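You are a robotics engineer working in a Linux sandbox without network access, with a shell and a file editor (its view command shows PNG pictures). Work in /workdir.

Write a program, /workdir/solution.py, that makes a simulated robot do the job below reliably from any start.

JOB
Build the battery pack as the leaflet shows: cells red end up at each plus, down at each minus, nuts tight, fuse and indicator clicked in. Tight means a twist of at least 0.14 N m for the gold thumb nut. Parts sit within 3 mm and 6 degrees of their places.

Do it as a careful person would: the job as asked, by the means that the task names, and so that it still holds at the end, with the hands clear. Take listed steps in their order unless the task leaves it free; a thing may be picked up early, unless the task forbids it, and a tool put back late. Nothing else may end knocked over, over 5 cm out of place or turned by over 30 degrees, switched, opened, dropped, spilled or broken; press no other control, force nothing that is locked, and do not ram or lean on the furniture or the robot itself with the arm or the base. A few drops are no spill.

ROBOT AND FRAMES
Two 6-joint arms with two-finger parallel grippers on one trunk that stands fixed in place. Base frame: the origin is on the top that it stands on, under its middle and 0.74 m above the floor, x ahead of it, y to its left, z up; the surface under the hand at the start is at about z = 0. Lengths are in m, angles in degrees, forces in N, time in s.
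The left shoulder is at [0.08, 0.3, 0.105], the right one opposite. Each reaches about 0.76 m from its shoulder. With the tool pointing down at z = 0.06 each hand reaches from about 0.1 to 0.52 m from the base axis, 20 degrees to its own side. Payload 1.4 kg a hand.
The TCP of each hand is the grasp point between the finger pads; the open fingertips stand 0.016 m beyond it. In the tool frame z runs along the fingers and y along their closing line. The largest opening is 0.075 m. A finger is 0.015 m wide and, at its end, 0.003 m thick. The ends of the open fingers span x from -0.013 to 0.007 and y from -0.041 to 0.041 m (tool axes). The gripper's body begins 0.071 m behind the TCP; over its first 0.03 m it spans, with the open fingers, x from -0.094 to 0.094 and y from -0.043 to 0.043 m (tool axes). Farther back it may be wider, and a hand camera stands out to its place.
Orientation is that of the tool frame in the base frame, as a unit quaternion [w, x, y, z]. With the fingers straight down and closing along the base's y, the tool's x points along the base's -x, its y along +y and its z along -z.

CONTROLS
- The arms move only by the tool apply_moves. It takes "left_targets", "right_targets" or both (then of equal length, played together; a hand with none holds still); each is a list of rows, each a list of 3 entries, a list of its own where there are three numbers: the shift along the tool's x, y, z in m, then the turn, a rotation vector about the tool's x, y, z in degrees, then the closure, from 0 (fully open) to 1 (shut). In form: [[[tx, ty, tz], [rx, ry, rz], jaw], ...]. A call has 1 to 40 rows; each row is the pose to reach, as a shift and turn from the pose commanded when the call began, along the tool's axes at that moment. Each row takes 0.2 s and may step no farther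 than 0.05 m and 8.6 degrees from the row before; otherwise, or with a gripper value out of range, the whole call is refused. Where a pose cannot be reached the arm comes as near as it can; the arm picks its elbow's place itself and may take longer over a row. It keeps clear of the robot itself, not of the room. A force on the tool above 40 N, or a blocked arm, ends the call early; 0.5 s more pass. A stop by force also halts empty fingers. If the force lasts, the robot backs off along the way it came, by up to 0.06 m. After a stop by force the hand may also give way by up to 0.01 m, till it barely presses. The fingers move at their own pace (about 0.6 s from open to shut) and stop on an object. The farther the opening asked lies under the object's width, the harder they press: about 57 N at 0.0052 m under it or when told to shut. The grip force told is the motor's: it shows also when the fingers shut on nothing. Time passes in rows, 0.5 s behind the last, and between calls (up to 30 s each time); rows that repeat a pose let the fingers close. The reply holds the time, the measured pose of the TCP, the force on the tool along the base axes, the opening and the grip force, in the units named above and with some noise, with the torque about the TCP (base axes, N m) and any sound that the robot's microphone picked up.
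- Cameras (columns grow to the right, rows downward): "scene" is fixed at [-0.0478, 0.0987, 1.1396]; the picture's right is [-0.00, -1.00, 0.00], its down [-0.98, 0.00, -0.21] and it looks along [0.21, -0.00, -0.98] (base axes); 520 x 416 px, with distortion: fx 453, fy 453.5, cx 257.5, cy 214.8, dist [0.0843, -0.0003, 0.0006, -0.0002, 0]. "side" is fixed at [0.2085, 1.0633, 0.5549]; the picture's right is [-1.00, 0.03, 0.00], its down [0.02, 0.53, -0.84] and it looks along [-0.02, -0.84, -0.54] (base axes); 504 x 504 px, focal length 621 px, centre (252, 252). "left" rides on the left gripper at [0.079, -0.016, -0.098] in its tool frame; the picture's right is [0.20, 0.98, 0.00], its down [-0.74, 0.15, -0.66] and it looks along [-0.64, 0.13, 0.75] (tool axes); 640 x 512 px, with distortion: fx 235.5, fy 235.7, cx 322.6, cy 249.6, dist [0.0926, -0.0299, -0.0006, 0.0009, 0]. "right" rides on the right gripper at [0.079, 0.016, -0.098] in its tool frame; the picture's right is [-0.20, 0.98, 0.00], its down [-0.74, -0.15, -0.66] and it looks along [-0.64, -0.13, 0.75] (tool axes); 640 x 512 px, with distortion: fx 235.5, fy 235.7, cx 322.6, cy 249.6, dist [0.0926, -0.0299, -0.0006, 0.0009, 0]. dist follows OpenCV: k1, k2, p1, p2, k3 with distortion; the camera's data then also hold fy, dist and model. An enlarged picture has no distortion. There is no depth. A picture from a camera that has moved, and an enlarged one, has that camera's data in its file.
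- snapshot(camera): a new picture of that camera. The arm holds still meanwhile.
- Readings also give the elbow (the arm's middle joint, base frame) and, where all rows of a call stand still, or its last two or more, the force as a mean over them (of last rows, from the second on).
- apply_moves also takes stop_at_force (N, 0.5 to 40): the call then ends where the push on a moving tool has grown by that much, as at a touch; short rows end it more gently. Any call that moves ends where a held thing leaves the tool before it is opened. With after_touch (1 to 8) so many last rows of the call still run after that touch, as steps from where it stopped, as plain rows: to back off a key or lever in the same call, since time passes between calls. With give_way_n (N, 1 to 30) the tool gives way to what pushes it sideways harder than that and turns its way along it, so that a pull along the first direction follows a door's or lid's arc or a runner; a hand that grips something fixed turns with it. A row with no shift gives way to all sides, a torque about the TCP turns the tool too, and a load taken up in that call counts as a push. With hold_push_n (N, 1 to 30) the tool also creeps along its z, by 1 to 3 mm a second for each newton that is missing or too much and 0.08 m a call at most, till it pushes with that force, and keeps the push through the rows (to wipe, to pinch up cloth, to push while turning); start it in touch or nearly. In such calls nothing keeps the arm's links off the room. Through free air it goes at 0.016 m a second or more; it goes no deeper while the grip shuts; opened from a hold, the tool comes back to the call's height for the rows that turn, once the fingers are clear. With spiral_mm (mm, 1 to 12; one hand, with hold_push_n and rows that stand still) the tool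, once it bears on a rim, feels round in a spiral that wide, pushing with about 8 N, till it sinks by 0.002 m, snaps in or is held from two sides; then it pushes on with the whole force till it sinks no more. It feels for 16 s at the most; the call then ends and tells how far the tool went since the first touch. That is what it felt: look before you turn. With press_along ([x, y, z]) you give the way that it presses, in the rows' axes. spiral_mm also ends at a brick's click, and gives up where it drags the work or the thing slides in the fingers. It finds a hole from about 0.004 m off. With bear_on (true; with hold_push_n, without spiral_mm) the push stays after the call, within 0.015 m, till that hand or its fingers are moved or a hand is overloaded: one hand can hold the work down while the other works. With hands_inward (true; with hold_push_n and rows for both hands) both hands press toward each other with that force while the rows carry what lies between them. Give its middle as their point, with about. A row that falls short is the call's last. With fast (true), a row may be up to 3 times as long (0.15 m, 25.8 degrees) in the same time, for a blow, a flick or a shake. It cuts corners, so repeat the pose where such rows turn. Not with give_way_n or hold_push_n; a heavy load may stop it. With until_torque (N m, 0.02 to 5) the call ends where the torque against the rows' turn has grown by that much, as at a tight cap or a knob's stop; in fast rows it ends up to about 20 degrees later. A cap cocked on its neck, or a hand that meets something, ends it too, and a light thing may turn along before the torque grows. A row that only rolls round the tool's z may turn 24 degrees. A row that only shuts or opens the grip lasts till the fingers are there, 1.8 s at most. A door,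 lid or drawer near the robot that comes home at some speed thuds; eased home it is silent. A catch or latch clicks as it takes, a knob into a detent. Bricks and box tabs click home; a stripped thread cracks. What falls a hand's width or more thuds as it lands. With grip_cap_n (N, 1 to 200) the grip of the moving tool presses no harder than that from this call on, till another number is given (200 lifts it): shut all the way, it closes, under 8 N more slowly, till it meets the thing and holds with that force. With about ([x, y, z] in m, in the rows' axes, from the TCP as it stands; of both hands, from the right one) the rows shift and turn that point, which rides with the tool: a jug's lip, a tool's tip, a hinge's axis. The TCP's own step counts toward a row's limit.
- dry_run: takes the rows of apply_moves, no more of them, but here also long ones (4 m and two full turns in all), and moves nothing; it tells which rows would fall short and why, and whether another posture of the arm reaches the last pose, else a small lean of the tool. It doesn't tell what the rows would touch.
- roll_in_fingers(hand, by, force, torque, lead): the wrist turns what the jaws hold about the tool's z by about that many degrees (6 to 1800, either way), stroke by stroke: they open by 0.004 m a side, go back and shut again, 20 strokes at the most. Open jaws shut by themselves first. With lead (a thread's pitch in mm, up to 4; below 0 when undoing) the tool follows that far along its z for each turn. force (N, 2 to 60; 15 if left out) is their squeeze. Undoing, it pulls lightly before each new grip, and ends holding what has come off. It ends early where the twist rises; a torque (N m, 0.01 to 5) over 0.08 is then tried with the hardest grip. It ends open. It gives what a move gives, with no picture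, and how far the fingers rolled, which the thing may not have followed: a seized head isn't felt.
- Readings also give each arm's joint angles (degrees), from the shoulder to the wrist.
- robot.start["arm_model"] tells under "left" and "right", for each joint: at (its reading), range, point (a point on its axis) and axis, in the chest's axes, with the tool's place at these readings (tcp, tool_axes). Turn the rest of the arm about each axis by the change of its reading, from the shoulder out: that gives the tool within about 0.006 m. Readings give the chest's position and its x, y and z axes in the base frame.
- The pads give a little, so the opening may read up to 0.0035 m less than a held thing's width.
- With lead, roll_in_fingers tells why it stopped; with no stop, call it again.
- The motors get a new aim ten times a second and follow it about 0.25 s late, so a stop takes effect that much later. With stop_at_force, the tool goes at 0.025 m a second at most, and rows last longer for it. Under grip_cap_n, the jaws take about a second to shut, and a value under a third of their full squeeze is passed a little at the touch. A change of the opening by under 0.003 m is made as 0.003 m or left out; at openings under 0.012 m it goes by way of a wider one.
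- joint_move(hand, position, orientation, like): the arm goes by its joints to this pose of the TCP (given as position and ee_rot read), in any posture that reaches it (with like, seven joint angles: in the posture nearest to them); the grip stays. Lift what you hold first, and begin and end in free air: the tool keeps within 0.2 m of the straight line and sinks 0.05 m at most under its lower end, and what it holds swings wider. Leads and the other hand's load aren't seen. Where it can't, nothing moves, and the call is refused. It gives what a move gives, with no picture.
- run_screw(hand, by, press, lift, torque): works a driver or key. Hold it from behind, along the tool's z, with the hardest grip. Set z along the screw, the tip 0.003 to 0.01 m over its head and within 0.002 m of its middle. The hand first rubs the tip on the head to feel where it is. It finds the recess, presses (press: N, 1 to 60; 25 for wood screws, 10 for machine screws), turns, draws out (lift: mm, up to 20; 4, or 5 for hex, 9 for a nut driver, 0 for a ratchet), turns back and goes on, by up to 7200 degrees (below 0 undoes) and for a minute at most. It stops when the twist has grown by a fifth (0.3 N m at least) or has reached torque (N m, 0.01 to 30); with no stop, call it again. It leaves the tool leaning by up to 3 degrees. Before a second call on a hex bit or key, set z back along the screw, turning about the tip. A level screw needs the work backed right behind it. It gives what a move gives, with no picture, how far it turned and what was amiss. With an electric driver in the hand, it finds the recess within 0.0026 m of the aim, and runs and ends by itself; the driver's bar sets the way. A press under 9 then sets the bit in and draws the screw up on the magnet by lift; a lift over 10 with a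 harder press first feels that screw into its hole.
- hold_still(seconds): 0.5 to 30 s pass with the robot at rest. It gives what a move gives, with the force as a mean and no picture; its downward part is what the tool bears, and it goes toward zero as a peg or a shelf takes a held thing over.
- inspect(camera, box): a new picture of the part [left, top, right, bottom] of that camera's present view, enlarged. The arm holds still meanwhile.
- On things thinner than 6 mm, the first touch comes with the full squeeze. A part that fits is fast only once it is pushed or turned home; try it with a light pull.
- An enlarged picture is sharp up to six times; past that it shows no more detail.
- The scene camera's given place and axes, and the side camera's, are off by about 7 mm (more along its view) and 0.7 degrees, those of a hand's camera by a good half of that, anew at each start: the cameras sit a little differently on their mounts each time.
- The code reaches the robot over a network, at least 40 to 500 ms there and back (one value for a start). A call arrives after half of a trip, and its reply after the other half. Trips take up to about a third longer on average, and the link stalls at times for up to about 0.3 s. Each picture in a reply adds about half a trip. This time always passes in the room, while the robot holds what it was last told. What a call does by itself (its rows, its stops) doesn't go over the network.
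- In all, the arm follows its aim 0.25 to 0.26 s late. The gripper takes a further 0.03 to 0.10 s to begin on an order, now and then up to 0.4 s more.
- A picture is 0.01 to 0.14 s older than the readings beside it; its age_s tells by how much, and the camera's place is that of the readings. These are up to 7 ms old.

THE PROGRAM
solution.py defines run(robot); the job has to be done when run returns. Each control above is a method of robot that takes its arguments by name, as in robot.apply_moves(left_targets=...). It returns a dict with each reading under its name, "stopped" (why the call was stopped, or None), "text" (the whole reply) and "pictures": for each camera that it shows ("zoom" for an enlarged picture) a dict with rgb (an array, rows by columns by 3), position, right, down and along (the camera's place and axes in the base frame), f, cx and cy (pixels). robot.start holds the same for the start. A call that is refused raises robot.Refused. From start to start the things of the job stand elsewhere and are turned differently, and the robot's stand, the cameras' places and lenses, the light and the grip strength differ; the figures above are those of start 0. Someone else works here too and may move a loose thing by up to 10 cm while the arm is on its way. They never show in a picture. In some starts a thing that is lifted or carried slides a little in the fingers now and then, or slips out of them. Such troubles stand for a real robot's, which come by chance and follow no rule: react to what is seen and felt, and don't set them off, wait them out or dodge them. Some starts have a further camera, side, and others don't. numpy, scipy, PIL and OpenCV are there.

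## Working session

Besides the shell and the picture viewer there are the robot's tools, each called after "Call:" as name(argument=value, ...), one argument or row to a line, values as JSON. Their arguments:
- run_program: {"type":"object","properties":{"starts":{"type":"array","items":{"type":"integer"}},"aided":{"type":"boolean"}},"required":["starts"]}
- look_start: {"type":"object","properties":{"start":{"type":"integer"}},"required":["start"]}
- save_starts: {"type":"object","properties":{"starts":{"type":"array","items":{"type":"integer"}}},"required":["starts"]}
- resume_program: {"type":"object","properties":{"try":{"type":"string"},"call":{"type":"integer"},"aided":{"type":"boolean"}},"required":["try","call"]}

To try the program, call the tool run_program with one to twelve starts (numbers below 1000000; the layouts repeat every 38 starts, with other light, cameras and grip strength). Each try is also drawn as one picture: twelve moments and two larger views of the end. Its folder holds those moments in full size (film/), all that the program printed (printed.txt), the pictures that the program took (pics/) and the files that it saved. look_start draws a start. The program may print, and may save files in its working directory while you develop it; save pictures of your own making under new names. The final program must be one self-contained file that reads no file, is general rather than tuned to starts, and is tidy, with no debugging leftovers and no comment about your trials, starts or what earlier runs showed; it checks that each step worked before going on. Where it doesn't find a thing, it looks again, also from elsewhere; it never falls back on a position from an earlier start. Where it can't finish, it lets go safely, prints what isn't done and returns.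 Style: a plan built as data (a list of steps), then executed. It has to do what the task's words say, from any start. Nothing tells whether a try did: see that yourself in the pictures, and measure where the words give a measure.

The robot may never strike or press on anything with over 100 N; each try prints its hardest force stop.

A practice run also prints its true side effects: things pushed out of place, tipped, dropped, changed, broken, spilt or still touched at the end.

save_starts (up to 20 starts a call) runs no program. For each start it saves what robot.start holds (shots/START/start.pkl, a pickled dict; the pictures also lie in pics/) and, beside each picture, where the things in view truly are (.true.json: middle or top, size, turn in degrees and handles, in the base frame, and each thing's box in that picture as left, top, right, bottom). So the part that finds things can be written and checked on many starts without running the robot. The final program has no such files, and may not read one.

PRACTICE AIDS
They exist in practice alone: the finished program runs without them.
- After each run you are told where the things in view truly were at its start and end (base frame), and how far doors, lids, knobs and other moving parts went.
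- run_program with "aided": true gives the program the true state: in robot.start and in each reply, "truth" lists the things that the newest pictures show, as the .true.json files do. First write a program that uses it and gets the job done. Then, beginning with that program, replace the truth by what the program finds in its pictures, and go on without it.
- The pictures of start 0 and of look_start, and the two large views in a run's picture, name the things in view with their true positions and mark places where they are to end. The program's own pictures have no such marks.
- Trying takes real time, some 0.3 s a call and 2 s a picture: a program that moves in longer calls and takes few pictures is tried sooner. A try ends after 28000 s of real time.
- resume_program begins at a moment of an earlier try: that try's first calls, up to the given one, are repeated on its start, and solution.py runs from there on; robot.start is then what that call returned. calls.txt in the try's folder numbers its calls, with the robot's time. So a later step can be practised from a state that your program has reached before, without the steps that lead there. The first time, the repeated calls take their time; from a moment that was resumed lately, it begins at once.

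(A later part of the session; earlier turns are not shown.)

```bash
cd /workdir && export OMP_NUM_THREADS=1; head -30 dev/fnd.py; (timeout 200 python3 dev/lies.py cell '056_*' 2>&1 | tail -26) & (timeout 200 python3 dev/lies.py fuse '056_*' 2>&1 | tail -16); wait; sed -n '/^INVENTORY/,/^$/p' src/i_find.py
```

```text
import sys,pickle,time,glob
sys.path[:0]=['/workdir/src','/workdir/dev']
from i_find import *
from off import KN,truth_pose
from geo import draw
np.set_printoptions(precision=2,suppress=True,linewidth=170)
class R: pass
def load(n):
    d=pickle.load(open(glob.glob(f'/workdir/runs/03[01]_start{n}/pan.pkl')[-1] if n!=30 else '/workdir/runs/031_start30/pan.pkl','rb'))
    r=R(); r.start=d['start']; b=Bench(r); e=Eyes(b); f=Finder(b,e); views=[]
    for p in d['pans']:
        for a,q in zip(b.arms,p['q']): a.moved_to(q)
        x,y,z,pos=p['told'][:3].T
        v=View(dict(rgb=p['rgb'],position=pos,right=x,down=y,along=z,f=p['f'][0],cx=p['c'][0],cy=p['c'][1])); v.name='scene'
        views.append(f.prepared(v))
    return d,b,e,f,views
def report(b,truth):
    out=[]; errs=[]
    for t in truth:
        if t['name'] in KN:
            k=KN[t['name']]; T=truth_pose(t); c=carry(T,k.shape.middle)
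            th=min(b.all_of(k),key=lambda th:np.linalg.norm(carry(th.pose,k.shape.middle)-c),default=None)
            if th is None: out.append('NO '+k.name); continue
            errs.append((k,carry(th.pose,k.shape.middle)-c,min(gap(th.pose@w,T)[1] for w in k.twins)))
    m=np.median([e for _,e,_ in errs],0)*[1,1,0]
    for k,e,a in errs:
        if np.linalg.norm(e-m)>0.008 or a>10: out.append('%s %s %.0f'%(k.name,(e-m)*1000,a))
    return 'shift %s '%(m*1000)+'; '.join(out)
if __name__=='__main__':
  V='-v' in sys.argv
056_start121 305 [(0, 0.95), (-1, 0.18), (1, 0.11)] was 0.96
056_start122 130 [(1, 1.0), (0, 0.38), (-1, 0.17)] was 0.95
056_start115 1189 [(1, 0.98), (0, 0.75), (-1, 0.59)] was 0.98
056_start118 1231 [(0, 0.96), (1, 0.69), (-1, 0.63)] was 0.96
056_start120 1283 [(0, 0.91), (1, 0.64), (-1, 0.52)] was 0.91
056_start121 1140 [(0, 0.92), (1, 0.48), (-1, 0.36)] was 0.92
056_start122 1179 [(0, 0.98), (1, 0.58), (-1, 0.45)] was 0.98
056_start128 1127 [(0, 0.97), (1, 0.65), (-1, 0.52)] was 0.97
056_start133 1554 [(1, 1.0), (0, 0.75), (-1, 0.74)] was 1.00
056_start136 1155 [(0, 0.99), (1, 0.7), (-1, 0.57)] was 0.99
056_start136 1181 [(0, 0.96), (1, 0.5), (-1, 0.4)] was 0.96
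056_start138 1140 [(1, 0.99), (0, 0.69), (-1, 0.61)] was 0.99
056_start147 1122 [(0, 0.95), (1, 0.43), (-1, 0.36)] was 0.96
056_start147 1158 [(0, 0.95), (1, 0.54), (-1, 0.37)] was 0.95
056_start149 1142 [(0, 0.96), (1, 0.44), (-1, 0.35)] was 0.96
INVENTORY = [
    (LEAFLET, 1, [("orange", on_leaflet([66, 44, 0]), 40, 700), ("red", on_leaflet([40.5, 44.5, 0]), 60, 900)]),
    (BASE, 1, [("dark", (0, 0, 12), 5000, 22000), ("red", (-88, -22, 15), 60, 700)]),
    (BRIDGE, 1, [("red", (-64, 0, 8), 150, 1200)]),
    (SPACER, 1, [("yellow", (0, 0, 6), 1200, 9000)]),
    (TRAY, 1, [("bright", (0, 0, 16), 3000, 18000)] + [("red", (x, 27, 63), 60, 700) for x in (-52, 0, 52)]),
    (CELL, 6, [("red", (0, 0, 60), 50, 800)]),
    (INDICATOR, 1, [("blue", (0, 0, 13), 100, 1500)]),
    (FUSE, 1, [("orange", (0, 0, 15.5), 60, 800), ("vivid", (0, 0, 15.5), 60, 800)]),
    (HOLDER, 1, [("dark", (0, 0, 8), 1200, 6000)]),
    (NUT, 2, [("yellow", (0, 0, 9), 30, 700), ("bright", (0, 0, 13), 60, 600), ("dark", (0, 0, 13), 8, 150)]),
]
```

```bash
cd /workdir && export OMP_NUM_THREADS=1; sed -n 30,50p dev/fnd.py; ls -d runs/03[01]_* | tr '\n' ' '; (timeout 280 python3 dev/fnd.py 0 3 6 8 2>&1 | tail -12 | cut -c1-250) & (timeout 280 python3 dev/fnd.py 14 22 24 35 2>&1 | tail -12 | cut -c1-250); wait
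```

```text
  V='-v' in sys.argv
  for n in [int(a) for a in sys.argv[1:] if a!='-v']:
    t0=time.time(); d,b,e,f,views=load(n); tt=[time.time()]
    def note(kind,clue,found):
        seen=[]; o=[]
        for s in found:
            c=carry(s.view.pose@s.fit.T,kind.shape.middle); dup=any(np.linalg.norm(c-x)<.012 for x in seen); seen.append(c)
            if not dup or len(seen)==2: o.append(('(%.2f)'%s.fit.score) if dup else '%.2f/%.1f@%.2f,%.2f'%(s.fit.score,s.merit,*c[:2]))
        if V: print('  ',kind.name,clue[0],'%.1fs'%(time.time()-tt[0]),' '.join(o[:9]))
        tt[0]=time.time()
    low=[]
    ti=f.take_in; f.take_in=lambda k,s:(low.append((round(s.merit,2),k.name)),ti(k,s))[1]
    f.note=note; f.search(views)
    print(n,'%.0fs'%(time.time()-t0),[k.name for k in f.missing()],report(b,d['truth']),sorted(low)[:3],flush=True)
    v=views[-1]; v.pose=e.cameras['scene'].pose; im=None
    for th in b.things: im=draw(v,th.shape,inv(v.pose)@th.pose,f.hiders(v,th),im=im)
    f.map_clutter(views); H=(b.clutter.field<0).sum(2)
    for (i,j),hh in np.ndenumerate(H):
        u=v.project(GROUND[i,j])[0].astype(int)
        if hh and GROUND[i,j,0]<.6: cv2.circle(im,tuple(u),2+min(hh,10)//3,(0,0,255),-1)
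        elif b.bare[i,j]: cv2.circle(im,tuple(u),2,(255,100,0),-1)
runs/030_start0 runs/030_start30 runs/031_start1 runs/031_start10 runs/031_start19 runs/031_start24 runs/031_start3 runs/031_start30 runs/031_start31 runs/031_start33 runs/031_start35 runs/031_start8 Traceback (most recent call last):
  File "/workdir/dev/fnd.py", line 32, in <module>
    t0=time.time(); d,b,e,f,views=load(n); tt=[time.time()]
                                  ~~~~^^^
  File "/workdir/dev/fnd.py", line 9, in load
    d=pickle.load(open(glob.glob(f'/workdir/runs/03[01]_start{n}/pan.pkl')[-1] if n!=30 else '/workdir/runs/031_start30/pan.pkl','rb'))
                       ~~~~~~~~~~~~~~~~~~~~~~~~~~~~~~~~~~~~~~~~~~~~~~~~~~~^^^^
IndexError: list index out of range
Traceback (most recent call last):
  File "/workdir/dev/fnd.py", line 32, in <module>
    t0=time.time(); d,b,e,f,views=load(n); tt=[time.time()]
                                  ~~~~^^^
  File "/workdir/dev/fnd.py", line 11, in load
    for p in d['pans']:
             ~^^^^^^^^
KeyError: 'pans'
```

```bash
cd /workdir && export OMP_NUM_THREADS=1; sed -i 's/f.take_in=lambda k,s:(low.append((round(s.merit,2),k.name)),ti(k,s))\[1\]/f.take_in=lambda k,v,s,*a:(low.append((round(s.score,2),k.name)),ti(k,v,s,*a))[1]/' dev/fnd.py; (timeout 400 python3 dev/fnd.py 3 8 24 35 2>&1 | tail -12 | cut -c1-250) & (timeout 400 python3 dev/fnd.py 1 10 19 33 2>&1 | tail -12 | cut -c1-250); wait
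```

```text
3 13s [] shift [-12.54   5.37  -0.  ]  [(0.8, 'bridge'), (0.86, 'base'), (0.87, 'cell')]
8 15s [] shift [-2.49  5.72 -0.  ] cell [ 39.39 -81.     3.75] 6 [(0.84, 'base'), (0.86, 'cell'), (0.87, 'cell')]
24 16s [] shift [-5.78 -5.96 -0.  ] indicator [ 2.6   3.43 -3.16] 13 [(0.89, 'base'), (0.89, 'cell'), (0.89, 'spacer')]
35 17s [] shift [ 3.54 -2.34 -0.  ]  [(0.73, 'spacer'), (0.76, 'cell'), (0.8, 'cell')]
1 16s [] shift [ 2.91 -5.02 -0.  ]  [(0.77, 'spacer'), (0.81, 'cell'), (0.83, 'cell')]
10 23s [] shift [-5.41  9.9  -0.  ] indicator [-2.92 -1.63 -4.22] 23 [(0.8, 'bridge'), (0.84, 'cell'), (0.85, 'cell tray')]
19 21s [] shift [-2.62 -0.82 -0.  ]  [(0.8, 'cell tray'), (0.83, 'bridge'), (0.85, 'cell')]
33 17s [] shift [ 5.12 -5.99 -0.  ]  [(0.83, 'spacer'), (0.85, 'cell'), (0.89, 'cell')]
```

```bash
cd /workdir && export OMP_NUM_THREADS=1; sed "s#/workdir/src'#/workdir/src_056'#" dev/fnd.py > /tmp/fnd_old.py; timeout 200 python3 /tmp/fnd_old.py 8 35 2>&1 | tail -3 | cut -c1-250
```

```text
8 15s [] shift [-2.49  5.72 -0.  ] cell [ 39.39 -81.     3.75] 6 [(0.84, 'base'), (0.86, 'cell'), (0.87, 'cell')]
35 16s [] shift [ 3.54 -2.34 -0.  ]  [(0.73, 'spacer'), (0.76, 'cell'), (0.8, 'cell')]
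```

Call:
run_program(
  starts=[155,161,164,165,169,170,172,173,175,177,182,183],
)

```text
start 155: the program ran to its end; ended at 2205 s after 2304 calls; force stops 0; side effects: none; picture: runs/057_start155/film.png
truly, at the start (base frame, m): pack base middle [0.301, 0.452, 0.046], turned -28.0 degrees; lithium cell middle [0.316, 0.317, 0.037], turned -79.0 degrees; lithium cell middle [0.327, 0.266, 0.037], turned -79.0 degrees; lithium cell middle [0.337, 0.215, 0.037], turned -79.0 degrees; lithium cell middle [0.369, 0.327, 0.037], turned -79.0 degrees; lithium cell middle [0.379, 0.276, 0.037], turned -79.0 degrees; lithium cell middle [0.39, 0.225, 0.037], turned -79.0 degrees; spacer frame middle [0.316, 0.742, 0.02], turned -84.0 degrees; contact bridge middle [0.386, 0.75, 0.021], turned -84.0 degrees; gold thumb nut middle [0.224, 0.33, 0.007], turned -104.0 degrees; gold thumb nut middle [0.226, 0.126, 0.007], turned 67.0 degrees; plug-in fuse middle [0.138, 0.683, 0.005], turned 108.0 degrees; charge indicator middle [0.1, 0.603, 0.008], turned -108.0 degrees; cell block middle [0.353, 0.271, 0.008], turned -79.0 degrees; switch plate middle [0.37, -0.185, 0.021], turned -90.0 degrees; plate rest middle [0.33, -0.185, 0.009], turned -90.0 degrees
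truly, at the end (base frame, m): pack base middle [0.301, 0.452, 0.046], turned -28.0 degrees; lithium cell middle [0.251, 0.479, 0.041], turned -62.0 degrees; lithium cell middle [0.332, 0.436, 0.041], turned 28.0 degrees; lithium cell middle [0.311, 0.447, 0.041], turned -10.0 degrees; lithium cell middle [0.291, 0.458, 0.041], turned 28.0 degrees; lithium cell middle [0.271, 0.469, 0.041], turned -158.0 degrees; lithium cell middle [0.352, 0.425, 0.041], turned -113.0 degrees; spacer frame middle [0.302, 0.452, 0.052], turned 152.0 degrees; contact bridge middle [0.289, 0.962, 0.005], turned -66.0 degrees; gold thumb nut middle [0.224, 0.33, 0.007], turned -104.0 degrees; gold thumb nut middle [0.226, 0.126, 0.007], turned 67.0 degrees; plug-in fuse middle [0.138, 0.683, 0.005], turned 108.0 degrees; charge indicator middle [0.1, 0.603, 0.008], turned -108.0 degrees; keypad case middle [0.33, -0.43, 0.011], turned -90.0 degrees; fuse holder middle [0.255, 0.675, 0.005], turned -90.0 degrees; cell block middle [0.353, 0.271, 0.008], turned -79.0 degrees
bridge on the cells: no way was found to bring the bridge to its seat
bridge on the cells: no way was found to bring the bridge to its seat
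bridge on the cells: no way was found to bring the bridge to its seat
bridge on the cells: the bridge is not where it was
bridge on the cells: the bridge is not where it was
not found: bridge
bridge on the cells: no bridge is to be found
bridge on the cells: the bridge is not where it was
not found: bridge
bridge on the cells: no bridge is to be found
bridge on the cells: the bridge is not where it was
not found: bridge
bridge on the cells: no bridge is to be found
bridge on the cells: the bridge is not where it was
not found: bridge
bridge on the cells: no bridge is to be found
gave up: no bridge is to be found
not done: bridge on the cells; nut 1 on its stud; nut 2 on its stud; both nuts tight; fuse clicked in; indicator clicked in
END calls 2304 t 2204.5 real 3056

start 161: the program ran to its end; ended at 1872 s after 1391 calls; force stops 0; side effects: none; picture: runs/057_start161/film.png
truly, at the start (base frame, m): pack base middle [0.307, 0.094, 0.046], turned 136.0 degrees; lithium cell middle [0.281, -0.108, 0.037], turned -83.0 degrees; lithium cell middle [0.287, -0.16, 0.037], turned -83.0 degrees; lithium cell middle [0.293, -0.212, 0.037], turned -83.0 degrees; lithium cell middle [0.334, -0.102, 0.037], turned -83.0 degrees; lithium cell middle [0.341, -0.154, 0.037], turned -83.0 degrees; lithium cell middle [0.347, -0.205, 0.037], turned -83.0 degrees; spacer frame middle [0.305, 0.302, 0.02], turned -94.0 degrees; contact bridge middle [0.375, 0.297, 0.021], turned -94.0 degrees; gold thumb nut middle [0.089, -0.016, 0.007], turned -58.0 degrees; gold thumb nut middle [0.049, -0.131, 0.007], turned -80.0 degrees; plug-in fuse middle [0.071, 0.43, 0.005], turned 46.0 degrees; charge indicator middle [0.166, 0.225, 0.008], turned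 -73.0 degrees; frame rest middle [0.34, 0.3, 0.008], turned -94.0 degrees; cell block middle [0.314, -0.157, 0.008], turned -83.0 degrees; fuse holder middle [0.205, 0.325, 0.005], turned -90.0 degrees
truly, at the end (base frame, m): pack base middle [0.305, 0.093, 0.046], turned 135.0 degrees; lithium cell middle [0.313, 0.085, 0.04], turned -68.0 degrees; lithium cell middle [0.329, 0.069, 0.04], turned -81.0 degrees; lithium cell middle [0.264, 0.133, 0.041], turned -80.0 degrees; lithium cell middle [0.345, 0.052, 0.04], turned -68.0 degrees; lithium cell middle [0.28, 0.117, 0.04], turned -54.0 degrees; lithium cell middle [0.297, 0.101, 0.041], turned -97.0 degrees; spacer frame middle [0.305, 0.093, 0.052], turned 135.0 degrees; contact bridge middle [0.305, 0.093, 0.078], turned 135.0 degrees; gold thumb nut middle [0.362, 0.035, 0.089], turned -106.0 degrees; gold thumb nut middle [0.247, 0.151, 0.089], turned -89.0 degrees; plug-in fuse middle [0.33, 0.068, 0.088], turned 135.0 degrees; charge indicator middle [0.284, 0.115, 0.087], turned 135.0 degrees; keypad board middle [0.24, -0.535, 0.027], turned -90.0 degrees; fuse holder middle [0.205, 0.325, 0.005], turned -90.0 degrees; plate rest middle [0.28, -0.535, 0.009], turned -90.0 degrees
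fuse clicked in: the fuse was moved to where it can be gripped
END calls 1391 t 1872.1 real 2752

start 164: the program ran to its end; ended at 1493 s after 1332 calls; force stops 0; side effects: none; picture: runs/057_start164/film.png
truly, at the start (base frame, m): pack base middle [0.363, -0.17, 0.046], turned -55.0 degrees; lithium cell middle [0.265, -0.309, 0.037], turned -87.0 degrees; lithium cell middle [0.268, -0.361, 0.037], turned -87.0 degrees; lithium cell middle [0.271, -0.413, 0.037], turned -87.0 degrees; lithium cell middle [0.319, -0.306, 0.037], turned -87.0 degrees; lithium cell middle [0.322, -0.358, 0.037], turned -87.0 degrees; lithium cell middle [0.325, -0.41, 0.037], turned -87.0 degrees; spacer frame middle [0.36, 0.057, 0.02], turned -89.0 degrees; contact bridge middle [0.43, 0.058, 0.021], turned -89.0 degrees; gold thumb nut middle [0.158, -0.191, 0.007], turned -46.0 degrees; gold thumb nut middle [0.176, -0.329, 0.007], turned -30.0 degrees; plug-in fuse middle [0.198, 0.047, 0.005], turned -150.0 degrees; charge indicator middle [0.143, -0.029, 0.008], turned 92.0 degrees; cell block middle [0.295, -0.36, 0.008], turned -87.0 degrees; frame rest middle [0.395, 0.058, 0.008], turned -89.0 degrees; fuse holder middle [0.255, 0.075, 0.005], turned -90.0 degrees
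truly, at the end (base frame, m): pack base middle [0.363, -0.17, 0.046], turned -56.0 degrees; lithium cell middle [0.357, -0.16, 0.04], turned 52.0 degrees; lithium cell middle [0.344, -0.142, 0.04], turned -134.0 degrees; lithium cell middle [0.396, -0.217, 0.04], turned -59.0 degrees; lithium cell middle [0.331, -0.122, 0.04], turned 38.0 degrees; lithium cell middle [0.383, -0.198, 0.04], turned -52.0 degrees; lithium cell middle [0.37, -0.179, 0.04], turned -148.0 degrees; spacer frame middle [0.364, -0.17, 0.052], turned 124.0 degrees; contact bridge middle [0.364, -0.17, 0.078], turned -56.0 degrees; gold thumb nut middle [0.317, -0.102, 0.089], turned -82.0 degrees; gold thumb nut middle [0.41, -0.238, 0.089], turned 23.0 degrees; plug-in fuse middle [0.344, -0.14, 0.088], turned -56.0 degrees; charge indicator middle [0.381, -0.195, 0.087], turned -55.0 degrees; cell block middle [0.295, -0.36, 0.008], turned -87.0 degrees; fuse holder middle [0.255, 0.075, 0.005], turned -90.0 degrees; keypad board middle [0.29, -0.785, 0.027], turned -90.0 degrees
END calls 1332 t 1492.7 real 2365

start 165: the program ran to its end; ended at 1849 s after 1429 calls; force stops 0; side effects: none; picture: runs/057_start165/film.png
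truly, at the start (base frame, m): pack base middle [0.344, 0.052, 0.046], turned 121.0 degrees; lithium cell middle [0.362, -0.091, 0.037], turned -115.0 degrees; lithium cell middle [0.34, -0.138, 0.037], turned -115.0 degrees; lithium cell middle [0.318, -0.186, 0.037], turned -115.0 degrees; lithium cell middle [0.411, -0.114, 0.037], turned -115.0 degrees; lithium cell middle [0.389, -0.161, 0.037], turned -115.0 degrees; lithium cell middle [0.408, -0.285, 0.033], turned 51.0 degrees; spacer frame middle [0.377, 0.335, 0.02], turned -101.0 degrees; contact bridge middle [0.445, 0.322, 0.021], turned -101.0 degrees; gold thumb nut middle [0.186, -0.121, 0.007], turned 107.0 degrees; gold thumb nut middle [0.134, -0.168, 0.007], turned -103.0 degrees; plug-in fuse middle [0.194, 0.289, 0.005], turned 98.0 degrees; charge indicator middle [0.147, 0.205, 0.008], turned 139.0 degrees; frame rest middle [0.411, 0.328, 0.008], turned -101.0 degrees; fuse holder middle [0.255, 0.275, 0.005], turned -90.0 degrees; cell block middle [0.365, -0.15, 0.008], turned -115.0 degrees
truly, at the end (base frame, m): pack base middle [0.344, 0.053, 0.046], turned 118.0 degrees; lithium cell middle [0.372, 0.003, 0.04], turned -116.0 degrees; lithium cell middle [0.328, 0.083, 0.04], turned -101.0 degrees; lithium cell middle [0.317, 0.103, 0.04], turned -81.0 degrees; lithium cell middle [0.35, 0.043, 0.04], turned -101.0 degrees; lithium cell middle [0.339, 0.063, 0.04], turned -51.0 degrees; lithium cell middle [0.361, 0.023, 0.04], turned 98.0 degrees; spacer frame middle [0.344, 0.053, 0.052], turned 119.0 degrees; contact bridge middle [0.344, 0.053, 0.078], turned 118.0 degrees; gold thumb nut middle [0.383, -0.019, 0.089], turned -78.0 degrees; gold thumb nut middle [0.305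, 0.125, 0.089], turned -69.0 degrees; plug-in fuse middle [0.361, 0.021, 0.088], turned 118.0 degrees; charge indicator middle [0.329, 0.079, 0.087], turned 118.0 degrees; fuse holder middle [0.255, 0.275, 0.005], turned -90.0 degrees; keypad board middle [0.29, -0.585, 0.027], turned -90.0 degrees; plate rest middle [0.33, -0.585, 0.009], turned -90.0 degrees
nut 2 on its stud: the nut is not where it was
END calls 1429 t 1848.6 real 2856

start 169: the program ran to its end; ended at 1790 s after 1248 calls; force stops 0; side effects: none; picture: runs/057_start169/film.png
truly, at the start (base frame, m): pack base middle [0.368, 0.165, 0.046], turned -86.0 degrees; lithium cell middle [0.317, 0.013, 0.033], turned 9.0 degrees; lithium cell middle [0.388, -0.107, 0.037], turned -72.0 degrees; lithium cell middle [0.404, -0.157, 0.037], turned -72.0 degrees; lithium cell middle [0.424, -0.041, 0.037], turned -72.0 degrees; lithium cell middle [0.439, -0.091, 0.037], turned -72.0 degrees; lithium cell middle [0.455, -0.14, 0.037], turned -72.0 degrees; spacer frame middle [0.312, 0.405, 0.02], turned -96.0 degrees; contact bridge middle [0.382, 0.398, 0.021], turned -96.0 degrees; gold thumb nut middle [0.251, -0.013, 0.007], turned -86.0 degrees; gold thumb nut middle [0.174, 0.003, 0.007], turned 63.0 degrees; plug-in fuse middle [0.151, 0.376, 0.005], turned 40.0 degrees; charge indicator middle [0.287, 0.18, 0.008], turned 32.0 degrees; frame rest middle [0.347, 0.402, 0.008], turned -96.0 degrees; fuse holder middle [0.255, 0.375, 0.005], turned -90.0 degrees; switch plate middle [0.37, -0.485, 0.021], turned -90.0 degrees
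truly, at the end (base frame, m): pack base middle [0.365, 0.165, 0.046], turned -87.0 degrees; lithium cell middle [0.363, 0.223, 0.04], turned -47.0 degrees; lithium cell middle [0.363, 0.2, 0.04], turned -165.0 degrees; lithium cell middle [0.368, 0.108, 0.041], turned -105.0 degrees; lithium cell middle [0.365, 0.177, 0.041], turned 81.0 degrees; lithium cell middle [0.368, 0.131, 0.041], turned -54.0 degrees; lithium cell middle [0.366, 0.154, 0.041], turned 134.0 degrees; spacer frame middle [0.366, 0.165, 0.052], turned 93.0 degrees; contact bridge middle [0.365, 0.166, 0.078], turned -87.0 degrees; gold thumb nut middle [0.361, 0.247, 0.089], turned -168.0 degrees; gold thumb nut middle [0.37, 0.084, 0.09], turned 49.0 degrees; plug-in fuse middle [0.363, 0.202, 0.088], turned 93.0 degrees; charge indicator middle [0.366, 0.136, 0.087], turned -87.0 degrees; fuse holder middle [0.255, 0.375, 0.005], turned -90.0 degrees; keypad board middle [0.29, -0.485, 0.027], turned -90.0 degrees; plate rest middle [0.33, -0.485, 0.009], turned -90.0 degrees
END calls 1248 t 1789.6 real 2715

start 170: the program ran to its end; ended at 1785 s after 1330 calls; force stops 0; side effects: none; picture: runs/057_start170/film.png
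truly, at the start (base frame, m): pack base middle [0.278, 0.014, 0.046], turned -174.0 degrees; lithium cell middle [0.374, -0.119, 0.037], turned -74.0 degrees; lithium cell middle [0.388, -0.169, 0.037], turned -74.0 degrees; lithium cell middle [0.403, -0.219, 0.037], turned -74.0 degrees; lithium cell middle [0.426, -0.104, 0.037], turned -74.0 degrees; lithium cell middle [0.44, -0.154, 0.037], turned -74.0 degrees; lithium cell middle [0.455, -0.204, 0.037], turned -74.0 degrees; spacer frame middle [0.375, 0.226, 0.02], turned -85.0 degrees; contact bridge middle [0.445, 0.231, 0.021], turned -85.0 degrees; gold thumb nut middle [0.262, -0.084, 0.007], turned 60.0 degrees; gold thumb nut middle [0.309, -0.106, 0.007], turned -66.0 degrees; plug-in fuse middle [0.169, 0.165, 0.005], turned -103.0 degrees; charge indicator middle [0.299, 0.168, 0.008], turned -43.0 degrees; frame rest middle [0.41, 0.228, 0.008], turned -85.0 degrees; cell block middle [0.414, -0.161, 0.008], turned -74.0 degrees; fuse holder middle [0.255, 0.275, 0.005], turned -90.0 degrees
truly, at the end (base frame, m): pack base middle [0.278, 0.014, 0.046], turned -175.0 degrees; lithium cell middle [0.336, 0.02, 0.04], turned -98.0 degrees; lithium cell middle [0.243, 0.011, 0.041], turned -24.0 degrees; lithium cell middle [0.267, 0.013, 0.041], turned 34.0 degrees; lithium cell middle [0.29, 0.016, 0.041], turned -54.0 degrees; lithium cell middle [0.312, 0.017, 0.04], turned -146.0 degrees; lithium cell middle [0.221, 0.008, 0.041], turned -115.0 degrees; spacer frame middle [0.278, 0.014, 0.052], turned 5.0 degrees; contact bridge middle [0.277, 0.015, 0.078], turned -175.0 degrees; gold thumb nut middle [0.359, 0.022, 0.089], turned -164.0 degrees; gold thumb nut middle [0.196, 0.007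, 0.089], turned 25.0 degrees; plug-in fuse middle [0.313, 0.018, 0.088], turned -175.0 degrees; charge indicator middle [0.248, 0.012, 0.087], turned -175.0 degrees; fuse holder middle [0.255, 0.275, 0.005], turned -90.0 degrees; keypad board middle [0.29, -0.585, 0.027], turned -90.0 degrees; plate rest middle [0.33, -0.585, 0.009], turned -90.0 degrees
indicator clicked in: the indicator has not clicked in
END calls 1330 t 1785.0 real 2546

start 172: the program ran to its end; ended at 1837 s after 1475 calls; force stops 0; side effects: none; picture: runs/057_start172/film.png
truly, at the start (base frame, m): pack base middle [0.294, 0.045, 0.046], turned -170.0 degrees; lithium cell middle [0.259, -0.032, 0.033], turned -165.0 degrees; lithium cell middle [0.329, -0.197, 0.037], turned -102.0 degrees; lithium cell middle [0.318, -0.248, 0.037], turned -102.0 degrees; lithium cell middle [0.28, -0.093, 0.033], turned 33.0 degrees; lithium cell middle [0.381, -0.209, 0.037], turned -102.0 degrees; lithium cell middle [0.37, -0.26, 0.037], turned -102.0 degrees; spacer frame middle [0.364, 0.348, 0.02], turned -108.0 degrees; contact bridge middle [0.431, 0.326, 0.021], turned -108.0 degrees; gold thumb nut middle [0.34, -0.073, 0.007], turned 133.0 degrees; gold thumb nut middle [0.27, -0.249, 0.007], turned -85.0 degrees; plug-in fuse middle [0.213, 0.265, 0.005], turned -111.0 degrees; charge indicator middle [0.336, 0.16, 0.008], turned -14.0 degrees; frame rest middle [0.397, 0.337, 0.008], turned -108.0 degrees; cell block middle [0.355, -0.203, 0.008], turned -102.0 degrees; fuse holder middle [0.255, 0.275, 0.005], turned -90.0 degrees
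truly, at the end (base frame, m): pack base middle [0.292, 0.046, 0.046], turned -170.0 degrees; lithium cell middle [0.349, 0.056, 0.04], turned -96.0 degrees; lithium cell middle [0.258, 0.041, 0.04], turned -66.0 degrees; lithium cell middle [0.281, 0.044, 0.04], turned -15.0 degrees; lithium cell middle [0.303, 0.048, 0.04], turned 42.0 degrees; lithium cell middle [0.326, 0.052, 0.04], turned -19.0 degrees; lithium cell middle [0.236, 0.036, 0.04], turned -22.0 degrees; spacer frame middle [0.292, 0.046, 0.052], turned -170.0 degrees; contact bridge middle [0.292, 0.046, 0.078], turned -171.0 degrees; gold thumb nut middle [0.373, 0.059, 0.089], turned -49.0 degrees; gold thumb nut middle [0.211, 0.032, 0.089], turned 139.0 degrees; plug-in fuse middle [0.328, 0.052, 0.088], turned -171.0 degrees; charge indicator middle [0.263, 0.041, 0.087], turned -171.0 degrees; keypad board middle [0.29, -0.585, 0.027], turned -90.0 degrees; fuse holder middle [0.255, 0.275, 0.005], turned -90.0 degrees; plate rest middle [0.33, -0.585, 0.009], turned -90.0 degrees
nut 2 on its stud: the nut is not where it was
nut 2 on its stud: the right arm was stopped: row 1 (row 1: the arm would meet the other arm; short by 0.001 m and 16.0 degrees)
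nut 2 on its stud: the nut is not on its stud
END calls 1475 t 1837.0 real 2684

start 173: the program ran to its end; ended at 1680 s after 1477 calls; force stops 0; side effects: none; picture: runs/057_start173/film.png
truly, at the start (base frame, m): pack base middle [0.27, 0.081, 0.046], turned 102.0 degrees; lithium cell middle [0.361, -0.103, 0.037], turned -125.0 degrees; lithium cell middle [0.331, -0.145, 0.037], turned -125.0 degrees; lithium cell middle [0.302, -0.188, 0.037], turned -125.0 degrees; lithium cell middle [0.405, -0.134, 0.037], turned -125.0 degrees; lithium cell middle [0.376, -0.176, 0.037], turned -125.0 degrees; lithium cell middle [0.346, -0.219, 0.037], turned -125.0 degrees; spacer frame middle [0.367, 0.175, 0.02], turned -89.0 degrees; contact bridge middle [0.437, 0.176, 0.021], turned -89.0 degrees; gold thumb nut middle [0.117, -0.049, 0.007], turned 140.0 degrees; gold thumb nut middle [0.122, -0.177, 0.007], turned 178.0 degrees; plug-in fuse middle [0.158, 0.32, 0.005], turned -180.0 degrees; charge indicator middle [0.103, 0.136, 0.008], turned -52.0 degrees; frame rest middle [0.402, 0.175, 0.008], turned -89.0 degrees; fuse holder middle [0.255, 0.275, 0.005], turned -90.0 degrees; cell block middle [0.353, -0.161, 0.008], turned -125.0 degrees
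truly, at the end (base frame, m): pack base middle [0.279, 0.083, 0.046], turned 100.0 degrees; lithium cell middle [0.289, 0.026, 0.041], turned -64.0 degrees; lithium cell middle [0.28, 0.071, 0.041], turned -92.0 degrees; lithium cell middle [0.285, 0.048, 0.041], turned -90.0 degrees; lithium cell middle [0.272, 0.117, 0.04], turned -99.0 degrees; lithium cell middle [0.276, 0.093, 0.041], turned -90.0 degrees; lithium cell middle [0.268, 0.139, 0.04], turned -82.0 degrees; spacer frame middle [0.278, 0.082, 0.052], turned -80.0 degrees; contact bridge middle [0.278, 0.082, 0.078], turned 100.0 degrees; gold thumb nut middle [0.293, 0.002, 0.09], turned 135.0 degrees; gold thumb nut middle [0.264, 0.163, 0.089], turned 80.0 degrees; plug-in fuse middle [0.284, 0.047, 0.088], turned 100.0 degrees; charge indicator middle [0.273, 0.112, 0.087], turned 100.0 degrees; fuse holder middle [0.255, 0.275, 0.005], turned -90.0 degrees; keypad board middle [0.29, -0.585, 0.027], turned -90.0 degrees; plate rest middle [0.33, -0.585, 0.009], turned -90.0 degrees
cell red end up at plus 2: the right arm was stopped: stopped in row 11 (right hand): the held thing left the tool; the commanded pose is now the measured one
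nut 2 on its stud: the right arm was stopped: stopped in row 4 (right hand): the held thing left the tool; the commanded pose is now the measured one
fuse clicked in: the fingers shut to 0 mm on the fuse
fuse clicked in: the left arm was stopped: row 2 (row 2: the arm would meet the robot's body; short by 0.005 m and 0.0 degrees)
fuse clicked in: the fuse was moved to where it can be gripped
indicator clicked in: the indicator has not clicked in
END calls 1477 t 1679.8 real 2686

start 175: the program ran to its end; ended at 1743 s after 1406 calls; force stops 0; side effects: none; picture: runs/057_start175/film.png
truly, at the start (base frame, m): pack base middle [0.355, -0.024, 0.046], turned -109.0 degrees; lithium cell middle [0.361, -0.271, 0.037], turned -76.0 degrees; lithium cell middle [0.373, -0.321, 0.037], turned -76.0 degrees; lithium cell middle [0.385, -0.372, 0.037], turned -76.0 degrees; lithium cell middle [0.413, -0.258, 0.037], turned -76.0 degrees; lithium cell middle [0.425, -0.309, 0.037], turned -76.0 degrees; lithium cell middle [0.437, -0.359, 0.037], turned -76.0 degrees; spacer frame middle [0.362, 0.232, 0.02], turned -76.0 degrees; contact bridge middle [0.429, 0.249, 0.021], turned -76.0 degrees; gold thumb nut middle [0.201, -0.222, 0.007], turned 104.0 degrees; gold thumb nut middle [0.223, -0.304, 0.007], turned -74.0 degrees; plug-in fuse middle [0.101, 0.172, 0.005], turned 175.0 degrees; charge indicator middle [0.251, -0.072, 0.008], turned -92.0 degrees; cell block middle [0.399, -0.315, 0.008], turned -76.0 degrees; frame rest middle [0.395, 0.241, 0.008], turned -76.0 degrees; fuse holder middle [0.255, 0.175, 0.005], turned -90.0 degrees
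truly, at the end (base frame, m): pack base middle [0.356, -0.024, 0.046], turned -109.0 degrees; lithium cell middle [0.36, -0.013, 0.041], turned -36.0 degrees; lithium cell middle [0.368, 0.008, 0.041], turned 177.0 degrees; lithium cell middle [0.338, -0.079, 0.04], turned 162.0 degrees; lithium cell middle [0.375, 0.03, 0.041], turned -36.0 degrees; lithium cell middle [0.345, -0.057, 0.04], turned -36.0 degrees; lithium cell middle [0.353, -0.036, 0.041], turned -138.0 degrees; spacer frame middle [0.356, -0.024, 0.052], turned -109.0 degrees; contact bridge middle [0.357, -0.024, 0.078], turned -109.0 degrees; gold thumb nut middle [0.383, 0.053, 0.09], turned -131.0 degrees; gold thumb nut middle [0.329, -0.102, 0.089], turned -57.0 degrees; plug-in fuse middle [0.368, 0.009, 0.088], turned 71.0 degrees; charge indicator middle [0.347, -0.053, 0.087], turned -110.0 degrees; blue plug middle [0.201, 0.629, 0.007], turned -90.0 degrees; signal generator middle [0.325, 0.675, 0.048], turned -90.0 degrees; fuse holder middle [0.255, 0.175, 0.005], turned -90.0 degrees
fuse clicked in: the fuse was moved to where it can be gripped
indicator clicked in: the indicator has not clicked in
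END calls 1406 t 1743.1 real 2630

start 177: the program ran to its end; ended at 1982 s after 1393 calls; force stops 0; side effects: none; picture: runs/057_start177/film.png
truly, at the start (base frame, m): pack base middle [0.293, 0.027, 0.046], turned -97.0 degrees; lithium cell middle [0.319, -0.143, 0.037], turned -104.0 degrees; lithium cell middle [0.307, -0.193, 0.037], turned -104.0 degrees; lithium cell middle [0.295, -0.244, 0.037], turned -104.0 degrees; lithium cell middle [0.372, -0.155, 0.037], turned -104.0 degrees; lithium cell middle [0.359, -0.206, 0.037], turned -104.0 degrees; lithium cell middle [0.347, -0.256, 0.037], turned -104.0 degrees; spacer frame middle [0.349, 0.3, 0.02], turned -105.0 degrees; contact bridge middle [0.417, 0.282, 0.021], turned -105.0 degrees; gold thumb nut middle [0.125, 0.044, 0.007], turned -71.0 degrees; gold thumb nut middle [0.123, -0.105, 0.007], turned 152.0 degrees; plug-in fuse middle [0.136, 0.301, 0.005], turned -74.0 degrees; charge indicator middle [0.191, 0.163, 0.008], turned -157.0 degrees; frame rest middle [0.383, 0.291, 0.008], turned -105.0 degrees; cell block middle [0.333, -0.199, 0.008], turned -104.0 degrees; fuse holder middle [0.255, 0.275, 0.005], turned -90.0 degrees
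truly, at the end (base frame, m): pack base middle [0.294, 0.025, 0.046], turned -100.0 degrees; lithium cell middle [0.305, 0.082, 0.04], turned -69.0 degrees; lithium cell middle [0.289, -0.008, 0.041], turned -84.0 degrees; lithium cell middle [0.292, 0.014, 0.041], turned -113.0 degrees; lithium cell middle [0.297, 0.037, 0.041], turned -84.0 degrees; lithium cell middle [0.3, 0.059, 0.04], turned -99.0 degrees; lithium cell middle [0.284, -0.032, 0.041], turned -56.0 degrees; spacer frame middle [0.294, 0.025, 0.052], turned 80.0 degrees; contact bridge middle [0.294, 0.026, 0.078], turned -100.0 degrees; gold thumb nut middle [0.309, 0.106, 0.089], turned 96.0 degrees; gold thumb nut middle [0.28, -0.055, 0.09], turned -72.0 degrees; plug-in fuse middle [0.3, 0.061, 0.088], turned 80.0 degrees; charge indicator middle [0.289, -0.004, 0.087], turned -100.0 degrees; keypad board middle [0.29, -0.585, 0.027], turned -90.0 degrees; fuse holder middle [0.255, 0.275, 0.005], turned -90.0 degrees; plate rest middle [0.33, -0.585, 0.009], turned -90.0 degrees
fuse clicked in: the fuse is not where it was
fuse clicked in: the fuse is not where it was
indicator clicked in: the right arm was stopped: stopped in row 11 (right hand): the held thing left the tool; the commanded pose is now the measured one
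END calls 1393 t 1981.7 real 2733

start 182: the program ran to its end; ended at 1877 s after 2852 calls; force stops 0; side effects: none; picture: runs/057_start182/film.png
truly, at the start (base frame, m): pack base middle [0.33, 0.632, 0.046], turned 3.0 degrees; lithium cell middle [0.419, 0.388, 0.033], turned -126.0 degrees; lithium cell middle [0.374, 0.281, 0.037], turned -86.0 degrees; lithium cell middle [0.378, 0.229, 0.037], turned -86.0 degrees; lithium cell middle [0.425, 0.337, 0.037], turned -86.0 degrees; lithium cell middle [0.428, 0.285, 0.037], turned -86.0 degrees; lithium cell middle [0.432, 0.233, 0.037], turned -86.0 degrees; spacer frame middle [0.341, 0.84, 0.02], turned -84.0 degrees; contact bridge middle [0.411, 0.848, 0.021], turned -84.0 degrees; gold thumb nut middle [0.19, 0.394, 0.007], turned -175.0 degrees; gold thumb nut middle [0.364, 0.399, 0.007], turned -101.0 degrees; plug-in fuse middle [0.195, 0.811, 0.005], turned -81.0 degrees; charge indicator middle [0.125, 0.622, 0.008], turned 131.0 degrees; cell block middle [0.401, 0.283, 0.008], turned -86.0 degrees; keypad case middle [0.33, -0.33, 0.011], turned -90.0 degrees; leaflet middle [0.594, -0.33, 0.133], turned -90.0 degrees
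truly, at the end (base frame, m): pack base middle [0.33, 0.632, 0.046], turned 3.0 degrees; lithium cell middle [0.273, 0.628, 0.041], turned -122.0 degrees; lithium cell middle [0.365, 0.633, 0.041], turned -37.0 degrees; lithium cell middle [0.342, 0.632, 0.041], turned -121.0 degrees; lithium cell middle [0.319, 0.631, 0.041], turned -37.0 degrees; lithium cell middle [0.296, 0.629, 0.041], turned -180.0 degrees; lithium cell middle [0.388, 0.635, 0.041], turned -105.0 degrees; spacer frame middle [0.331, 0.632, 0.052], turned -177.0 degrees; contact bridge middle [0.261, 0.068, 0.005], turned 78.0 degrees; gold thumb nut middle [0.19, 0.394, 0.007], turned -175.0 degrees; gold thumb nut middle [0.364, 0.399, 0.007], turned -101.0 degrees; plug-in fuse middle [0.195, 0.811, 0.005], turned -81.0 degrees; charge indicator middle [0.125, 0.622, 0.008], turned 131.0 degrees; keypad case middle [0.33, -0.33, 0.011], turned -90.0 degrees; switch holder middle [0.395, -0.565, 0.005], turned -90.0 degrees; cell block middle [0.4, 0.281, 0.008], turned -88.0 degrees
bridge on the cells: the bridge is not where it was
not found: bridge
bridge on the cells: no bridge is to be found
bridge on the cells: the bridge is not where it was
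not found: bridge
bridge on the cells: no bridge is to be found
not found: bridge
bridge on the cells: no bridge is to be found
bridge on the cells: the bridge is not where it was
not found: bridge
bridge on the cells: no bridge is to be found
not found: bridge
bridge on the cells: no bridge is to be found
not found: bridge
bridge on the cells: no bridge is to be found
not found: bridge
bridge on the cells: no bridge is to be found
not found: bridge
bridge on the cells: no bridge is to be found
not found: bridge
bridge on the cells: no bridge is to be found
gave up: no bridge is to be found
not done: bridge on the cells; nut 1 on its stud; nut 2 on its stud; both nuts tight; fuse clicked in; indicator clicked in
END calls 2852 t 1877.1 real 2717

start 183: the program ran to its end; ended at 1650 s after 1359 calls; force stops 0; side effects: none; picture: runs/057_start183/film.png
truly, at the start (base frame, m): pack base middle [0.181, 0.008, 0.046], turned -50.0 degrees; lithium cell middle [0.278, -0.162, 0.037], turned -110.0 degrees; lithium cell middle [0.26, -0.211, 0.037], turned -110.0 degrees; lithium cell middle [0.242, -0.26, 0.037], turned -110.0 degrees; lithium cell middle [0.328, -0.181, 0.037], turned -110.0 degrees; lithium cell middle [0.31, -0.23, 0.037], turned -110.0 degrees; lithium cell middle [0.299, -0.353, 0.033], turned -72.0 degrees; spacer frame middle [0.226, 0.261, 0.02], turned -89.0 degrees; contact bridge middle [0.296, 0.262, 0.021], turned -89.0 degrees; gold thumb nut middle [0.171, -0.154, 0.007], turned -72.0 degrees; gold thumb nut middle [0.094, -0.175, 0.007], turned -120.0 degrees; plug-in fuse middle [0.14, 0.357, 0.005], turned -51.0 degrees; charge indicator middle [0.114, 0.157, 0.008], turned -173.0 degrees; cell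 block middle [0.285, -0.221, 0.008], turned -110.0 degrees; frame rest middle [0.261, 0.261, 0.008], turned -89.0 degrees; leaflet middle [0.5, 0.064, 0.133], turned -90.0 degrees
truly, at the end (base frame, m): pack base middle [0.176, 0.002, 0.046], turned -55.0 degrees; lithium cell middle [0.142, 0.049, 0.04], turned -15.0 degrees; lithium cell middle [0.195, -0.026, 0.04], turned -78.0 degrees; lithium cell middle [0.209, -0.045, 0.04], turned -35.0 degrees; lithium cell middle [0.156, 0.03, 0.04], turned -82.0 degrees; lithium cell middle [0.182, -0.008, 0.04], turned -79.0 degrees; lithium cell middle [0.168, 0.012, 0.04], turned 9.0 degrees; spacer frame middle [0.175, 0.002, 0.052], turned -54.0 degrees; contact bridge middle [0.175, 0.002, 0.078], turned -55.0 degrees; gold thumb nut middle [0.128, 0.069, 0.089], turned -70.0 degrees; gold thumb nut middle [0.223, -0.065, 0.089], turned -54.0 degrees; plug-in fuse middle [0.154, 0.032, 0.088], turned 125.0 degrees; charge indicator middle [0.192, -0.022, 0.087], turned -54.0 degrees; keypad board middle [0.19, -0.635, 0.027], turned -90.0 degrees; frame rest middle [0.261, 0.261, 0.008], turned -89.0 degrees; fuse holder middle [0.155, 0.225, 0.005], turned -90.0 degrees
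cell red end down at minus 1: the right arm was stopped: stopped in row 10 (right hand): the held thing left the tool; the commanded pose is now the measured one
nut 2 on its stud: the left arm was stopped: row 5 (row 5: the arm would meet the other arm; short by 0.001 m and 6.0 degrees)
indicator clicked in: the indicator was moved to where it can be gripped
END calls 1359 t 1649.6 real 2489
```

```bash
cd /workdir; cp -r src src_057; for s in 155 182; do echo "=== $s"; sed -n '/STEP 7/,$p' runs/057_start$s/log.txt | grep -v -E 'creep|pack|find (leaflet|base|cell|spacer|ind|fuse|nut)' | cut -c1-190 | head -48; done
```

```text
=== 155
c362 t542 STEP 7 bridge on the cells real 676
c362 t542 >>> bridge on the cells: no way was found to bring the bridge to its seat
c369 t581   find bridge red left 0.97@0.39,0.74 0.97@0.39,0.74 0.85@0.39,0.74 0.84@0.39,0.74
c369 t581   found ['bridge'] missing []
c372 t616     look l bri 0.98/269 d1.0 a0.4
c376 t619     look l bri 0.97/265 d0.2 a0.1
c380 t625     gripped w 29.2 F 58
c382 t627     look l bri 0.98/253 d0.8 a0.2
c385 t630     look l bri 0.83/252 d0.1 a0.2
c392 t640     look l bri 0.78/287 d1.9 a0.5
c392 t640 >>> bridge on the cells: no way was found to bring the bridge to its seat
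c399 t649   find bridge red left 0.96@0.15,0.83 0.96@0.15,0.83 0.96@0.15,0.83 0.86@0.15,0.83
c399 t649   found ['bridge'] missing []
c399 t649 >>> bridge on the cells: no way was found to bring the bridge to its seat
c406 t687   find bridge red left 0.99@0.15,0.83 0.99@0.15,0.83 0.99@0.15,0.83 0.87@0.15,0.83
c406 t687   found ['bridge'] missing []
c409 t712     look l bri 0.83/290 d0.4 a0.4
c413 t715     look l bri 0.83/296 d0.4 a0.2
c418 t722     gripped w 29.3 F 58
c420 t724     look l bri 0.83/221 d0.4 a0.7
c423 t727     look l bri 0.92/218 d0.0 a0.2
c430 t737     look l bri 0.52/218 d0.0 a0.0
c430 t737 >>> bridge on the cells: the bridge is not where it was
c445 t746   found [] missing ['bridge']
c458 t758   found [] missing ['bridge']
c467 t758   found [] missing ['bridge']
c476 t758   found [] missing ['bridge']
c485 t758   find bridge red side 0.53@0.50,0.61 0.50@0.52,0.61 0.47@0.49,0.46 0.46@0.52,0.57
c485 t758   found [] missing ['bridge']
c498 t786   found [] missing ['bridge']
c507 t786   found [] missing ['bridge']
c516 t786   found [] missing ['bridge']
c525 t786   find bridge red side 0.50@0.52,0.61 0.47@0.49,0.46 0.44@0.51,0.61 0.44@0.53,0.59
c525 t786   found [] missing ['bridge']
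c538 t817   found [] missing ['bridge']
c547 t817   found [] missing ['bridge']
c556 t817   found [] missing ['bridge']
c565 t817   find bridge red side 0.49@0.52,0.61 0.48@0.49,0.46 0.46@0.51,0.61 0.45@0.52,0.57
c565 t817   found [] missing ['bridge']
c582 t854   found [] missing ['bridge']
c591 t854   found [] missing ['bridge']
c600 t854   found [] missing ['bridge']
c609 t854   find bridge red side 0.49@0.52,0.61 0.47@0.49,0.46 0.46@0.51,0.61 0.45@0.52,0.59
c609 t854   found [] missing ['bridge']
c622 t886   found [] missing ['bridge']
c631 t886   find bridge red left 0.75@0.25,0.43 0.75@0.26,0.43 0.71@0.25,0.43 0.67@0.23,0.45
c631 t886   found ['bridge'] missing []
c636 t906   found [] missing ['bridge']
=== 182
c370 t483 STEP 7 bridge on the cells real 568
c370 t483   plan bridge [397.97 848.77  15.92] L+45@73_L-15@44  18.3 38s
c373 t509     look l bri 0.91/285 d0.8 a0.4
c375 t510     look l bri 0.86/289 d0.3 a0.1
c377 t513     gripped w 29.1 F 57
c379 t515     look l bri 0.97/172 d0.8 a0.5
c379 t515   plan bridge [395.68 846.05  44.81] L+45@73_L-15@44  17.3 69s
c384 t542     look l bri 0.97/171 d0.2 a0.1
c390 t550     look l bri 0.75/308 d1.7 a0.4
c390 t550   plan bridge [231.14 150.62  -0.17] L-15@44  6.3 3s
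c395 t561     look l bri 0.07/293 d0.0 a0.0
c395 t561 >>> bridge on the cells: the bridge is not where it was
c410 t569   found [] missing ['bridge']
c423 t579   found [] missing ['bridge']
c432 t579   found [] missing ['bridge']
c441 t579   find bridge red right 0.84@0.31,0.60 0.64@0.31,0.62 0.63@0.31,0.60 0.63@0.31,0.59
c441 t579   found [] missing ['bridge']
c450 t579   found [] missing ['bridge']
c463 t598   found [] missing ['bridge']
c472 t598   find bridge red left 0.39@0.32,0.62 0.35@0.33,0.62 0.34@0.33,0.61 0.27@0.31,0.61
c472 t598   found [] missing ['bridge']
c481 t598   found [] missing ['bridge']
c490 t598   found [] missing ['bridge']
c503 t620   found [] missing ['bridge']
c512 t620   found [] missing ['bridge']
c521 t620   found [] missing ['bridge']
c530 t620   found [] missing ['bridge']
c547 t646   found [] missing ['bridge']
c556 t646   find bridge red left 0.41@0.31,0.59 0.40@0.32,0.61 0.38@0.33,0.61 0.34@0.36,0.60
c556 t646   found [] missing ['bridge']
c565 t646   found [] missing ['bridge']
c574 t646   found [] missing ['bridge']
c587 t670   found [] missing ['bridge']
c596 t670   found [] missing ['bridge']
c605 t670   found [] missing ['bridge']
c614 t670   found [] missing ['bridge']
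c627 t688   found [] missing ['bridge']
c636 t688   found [] missing ['bridge']
c645 t688   found [] missing ['bridge']
c654 t688   found [] missing ['bridge']
c654 t688 >>> not found: bridge
c654 t688 >>> bridge on the cells: no bridge is to be found
c671 t708   found [] missing ['bridge']
c684 t718   found [] missing ['bridge']
c693 t718   found [] missing ['bridge']
c702 t718   find bridge red right 0.84@0.32,0.60 0.65@0.31,0.60 0.65@0.31,0.58 0.63@0.31,0.62
c702 t718   found ['bridge'] missing []
c707 t738   found [] missing ['bridge']
```

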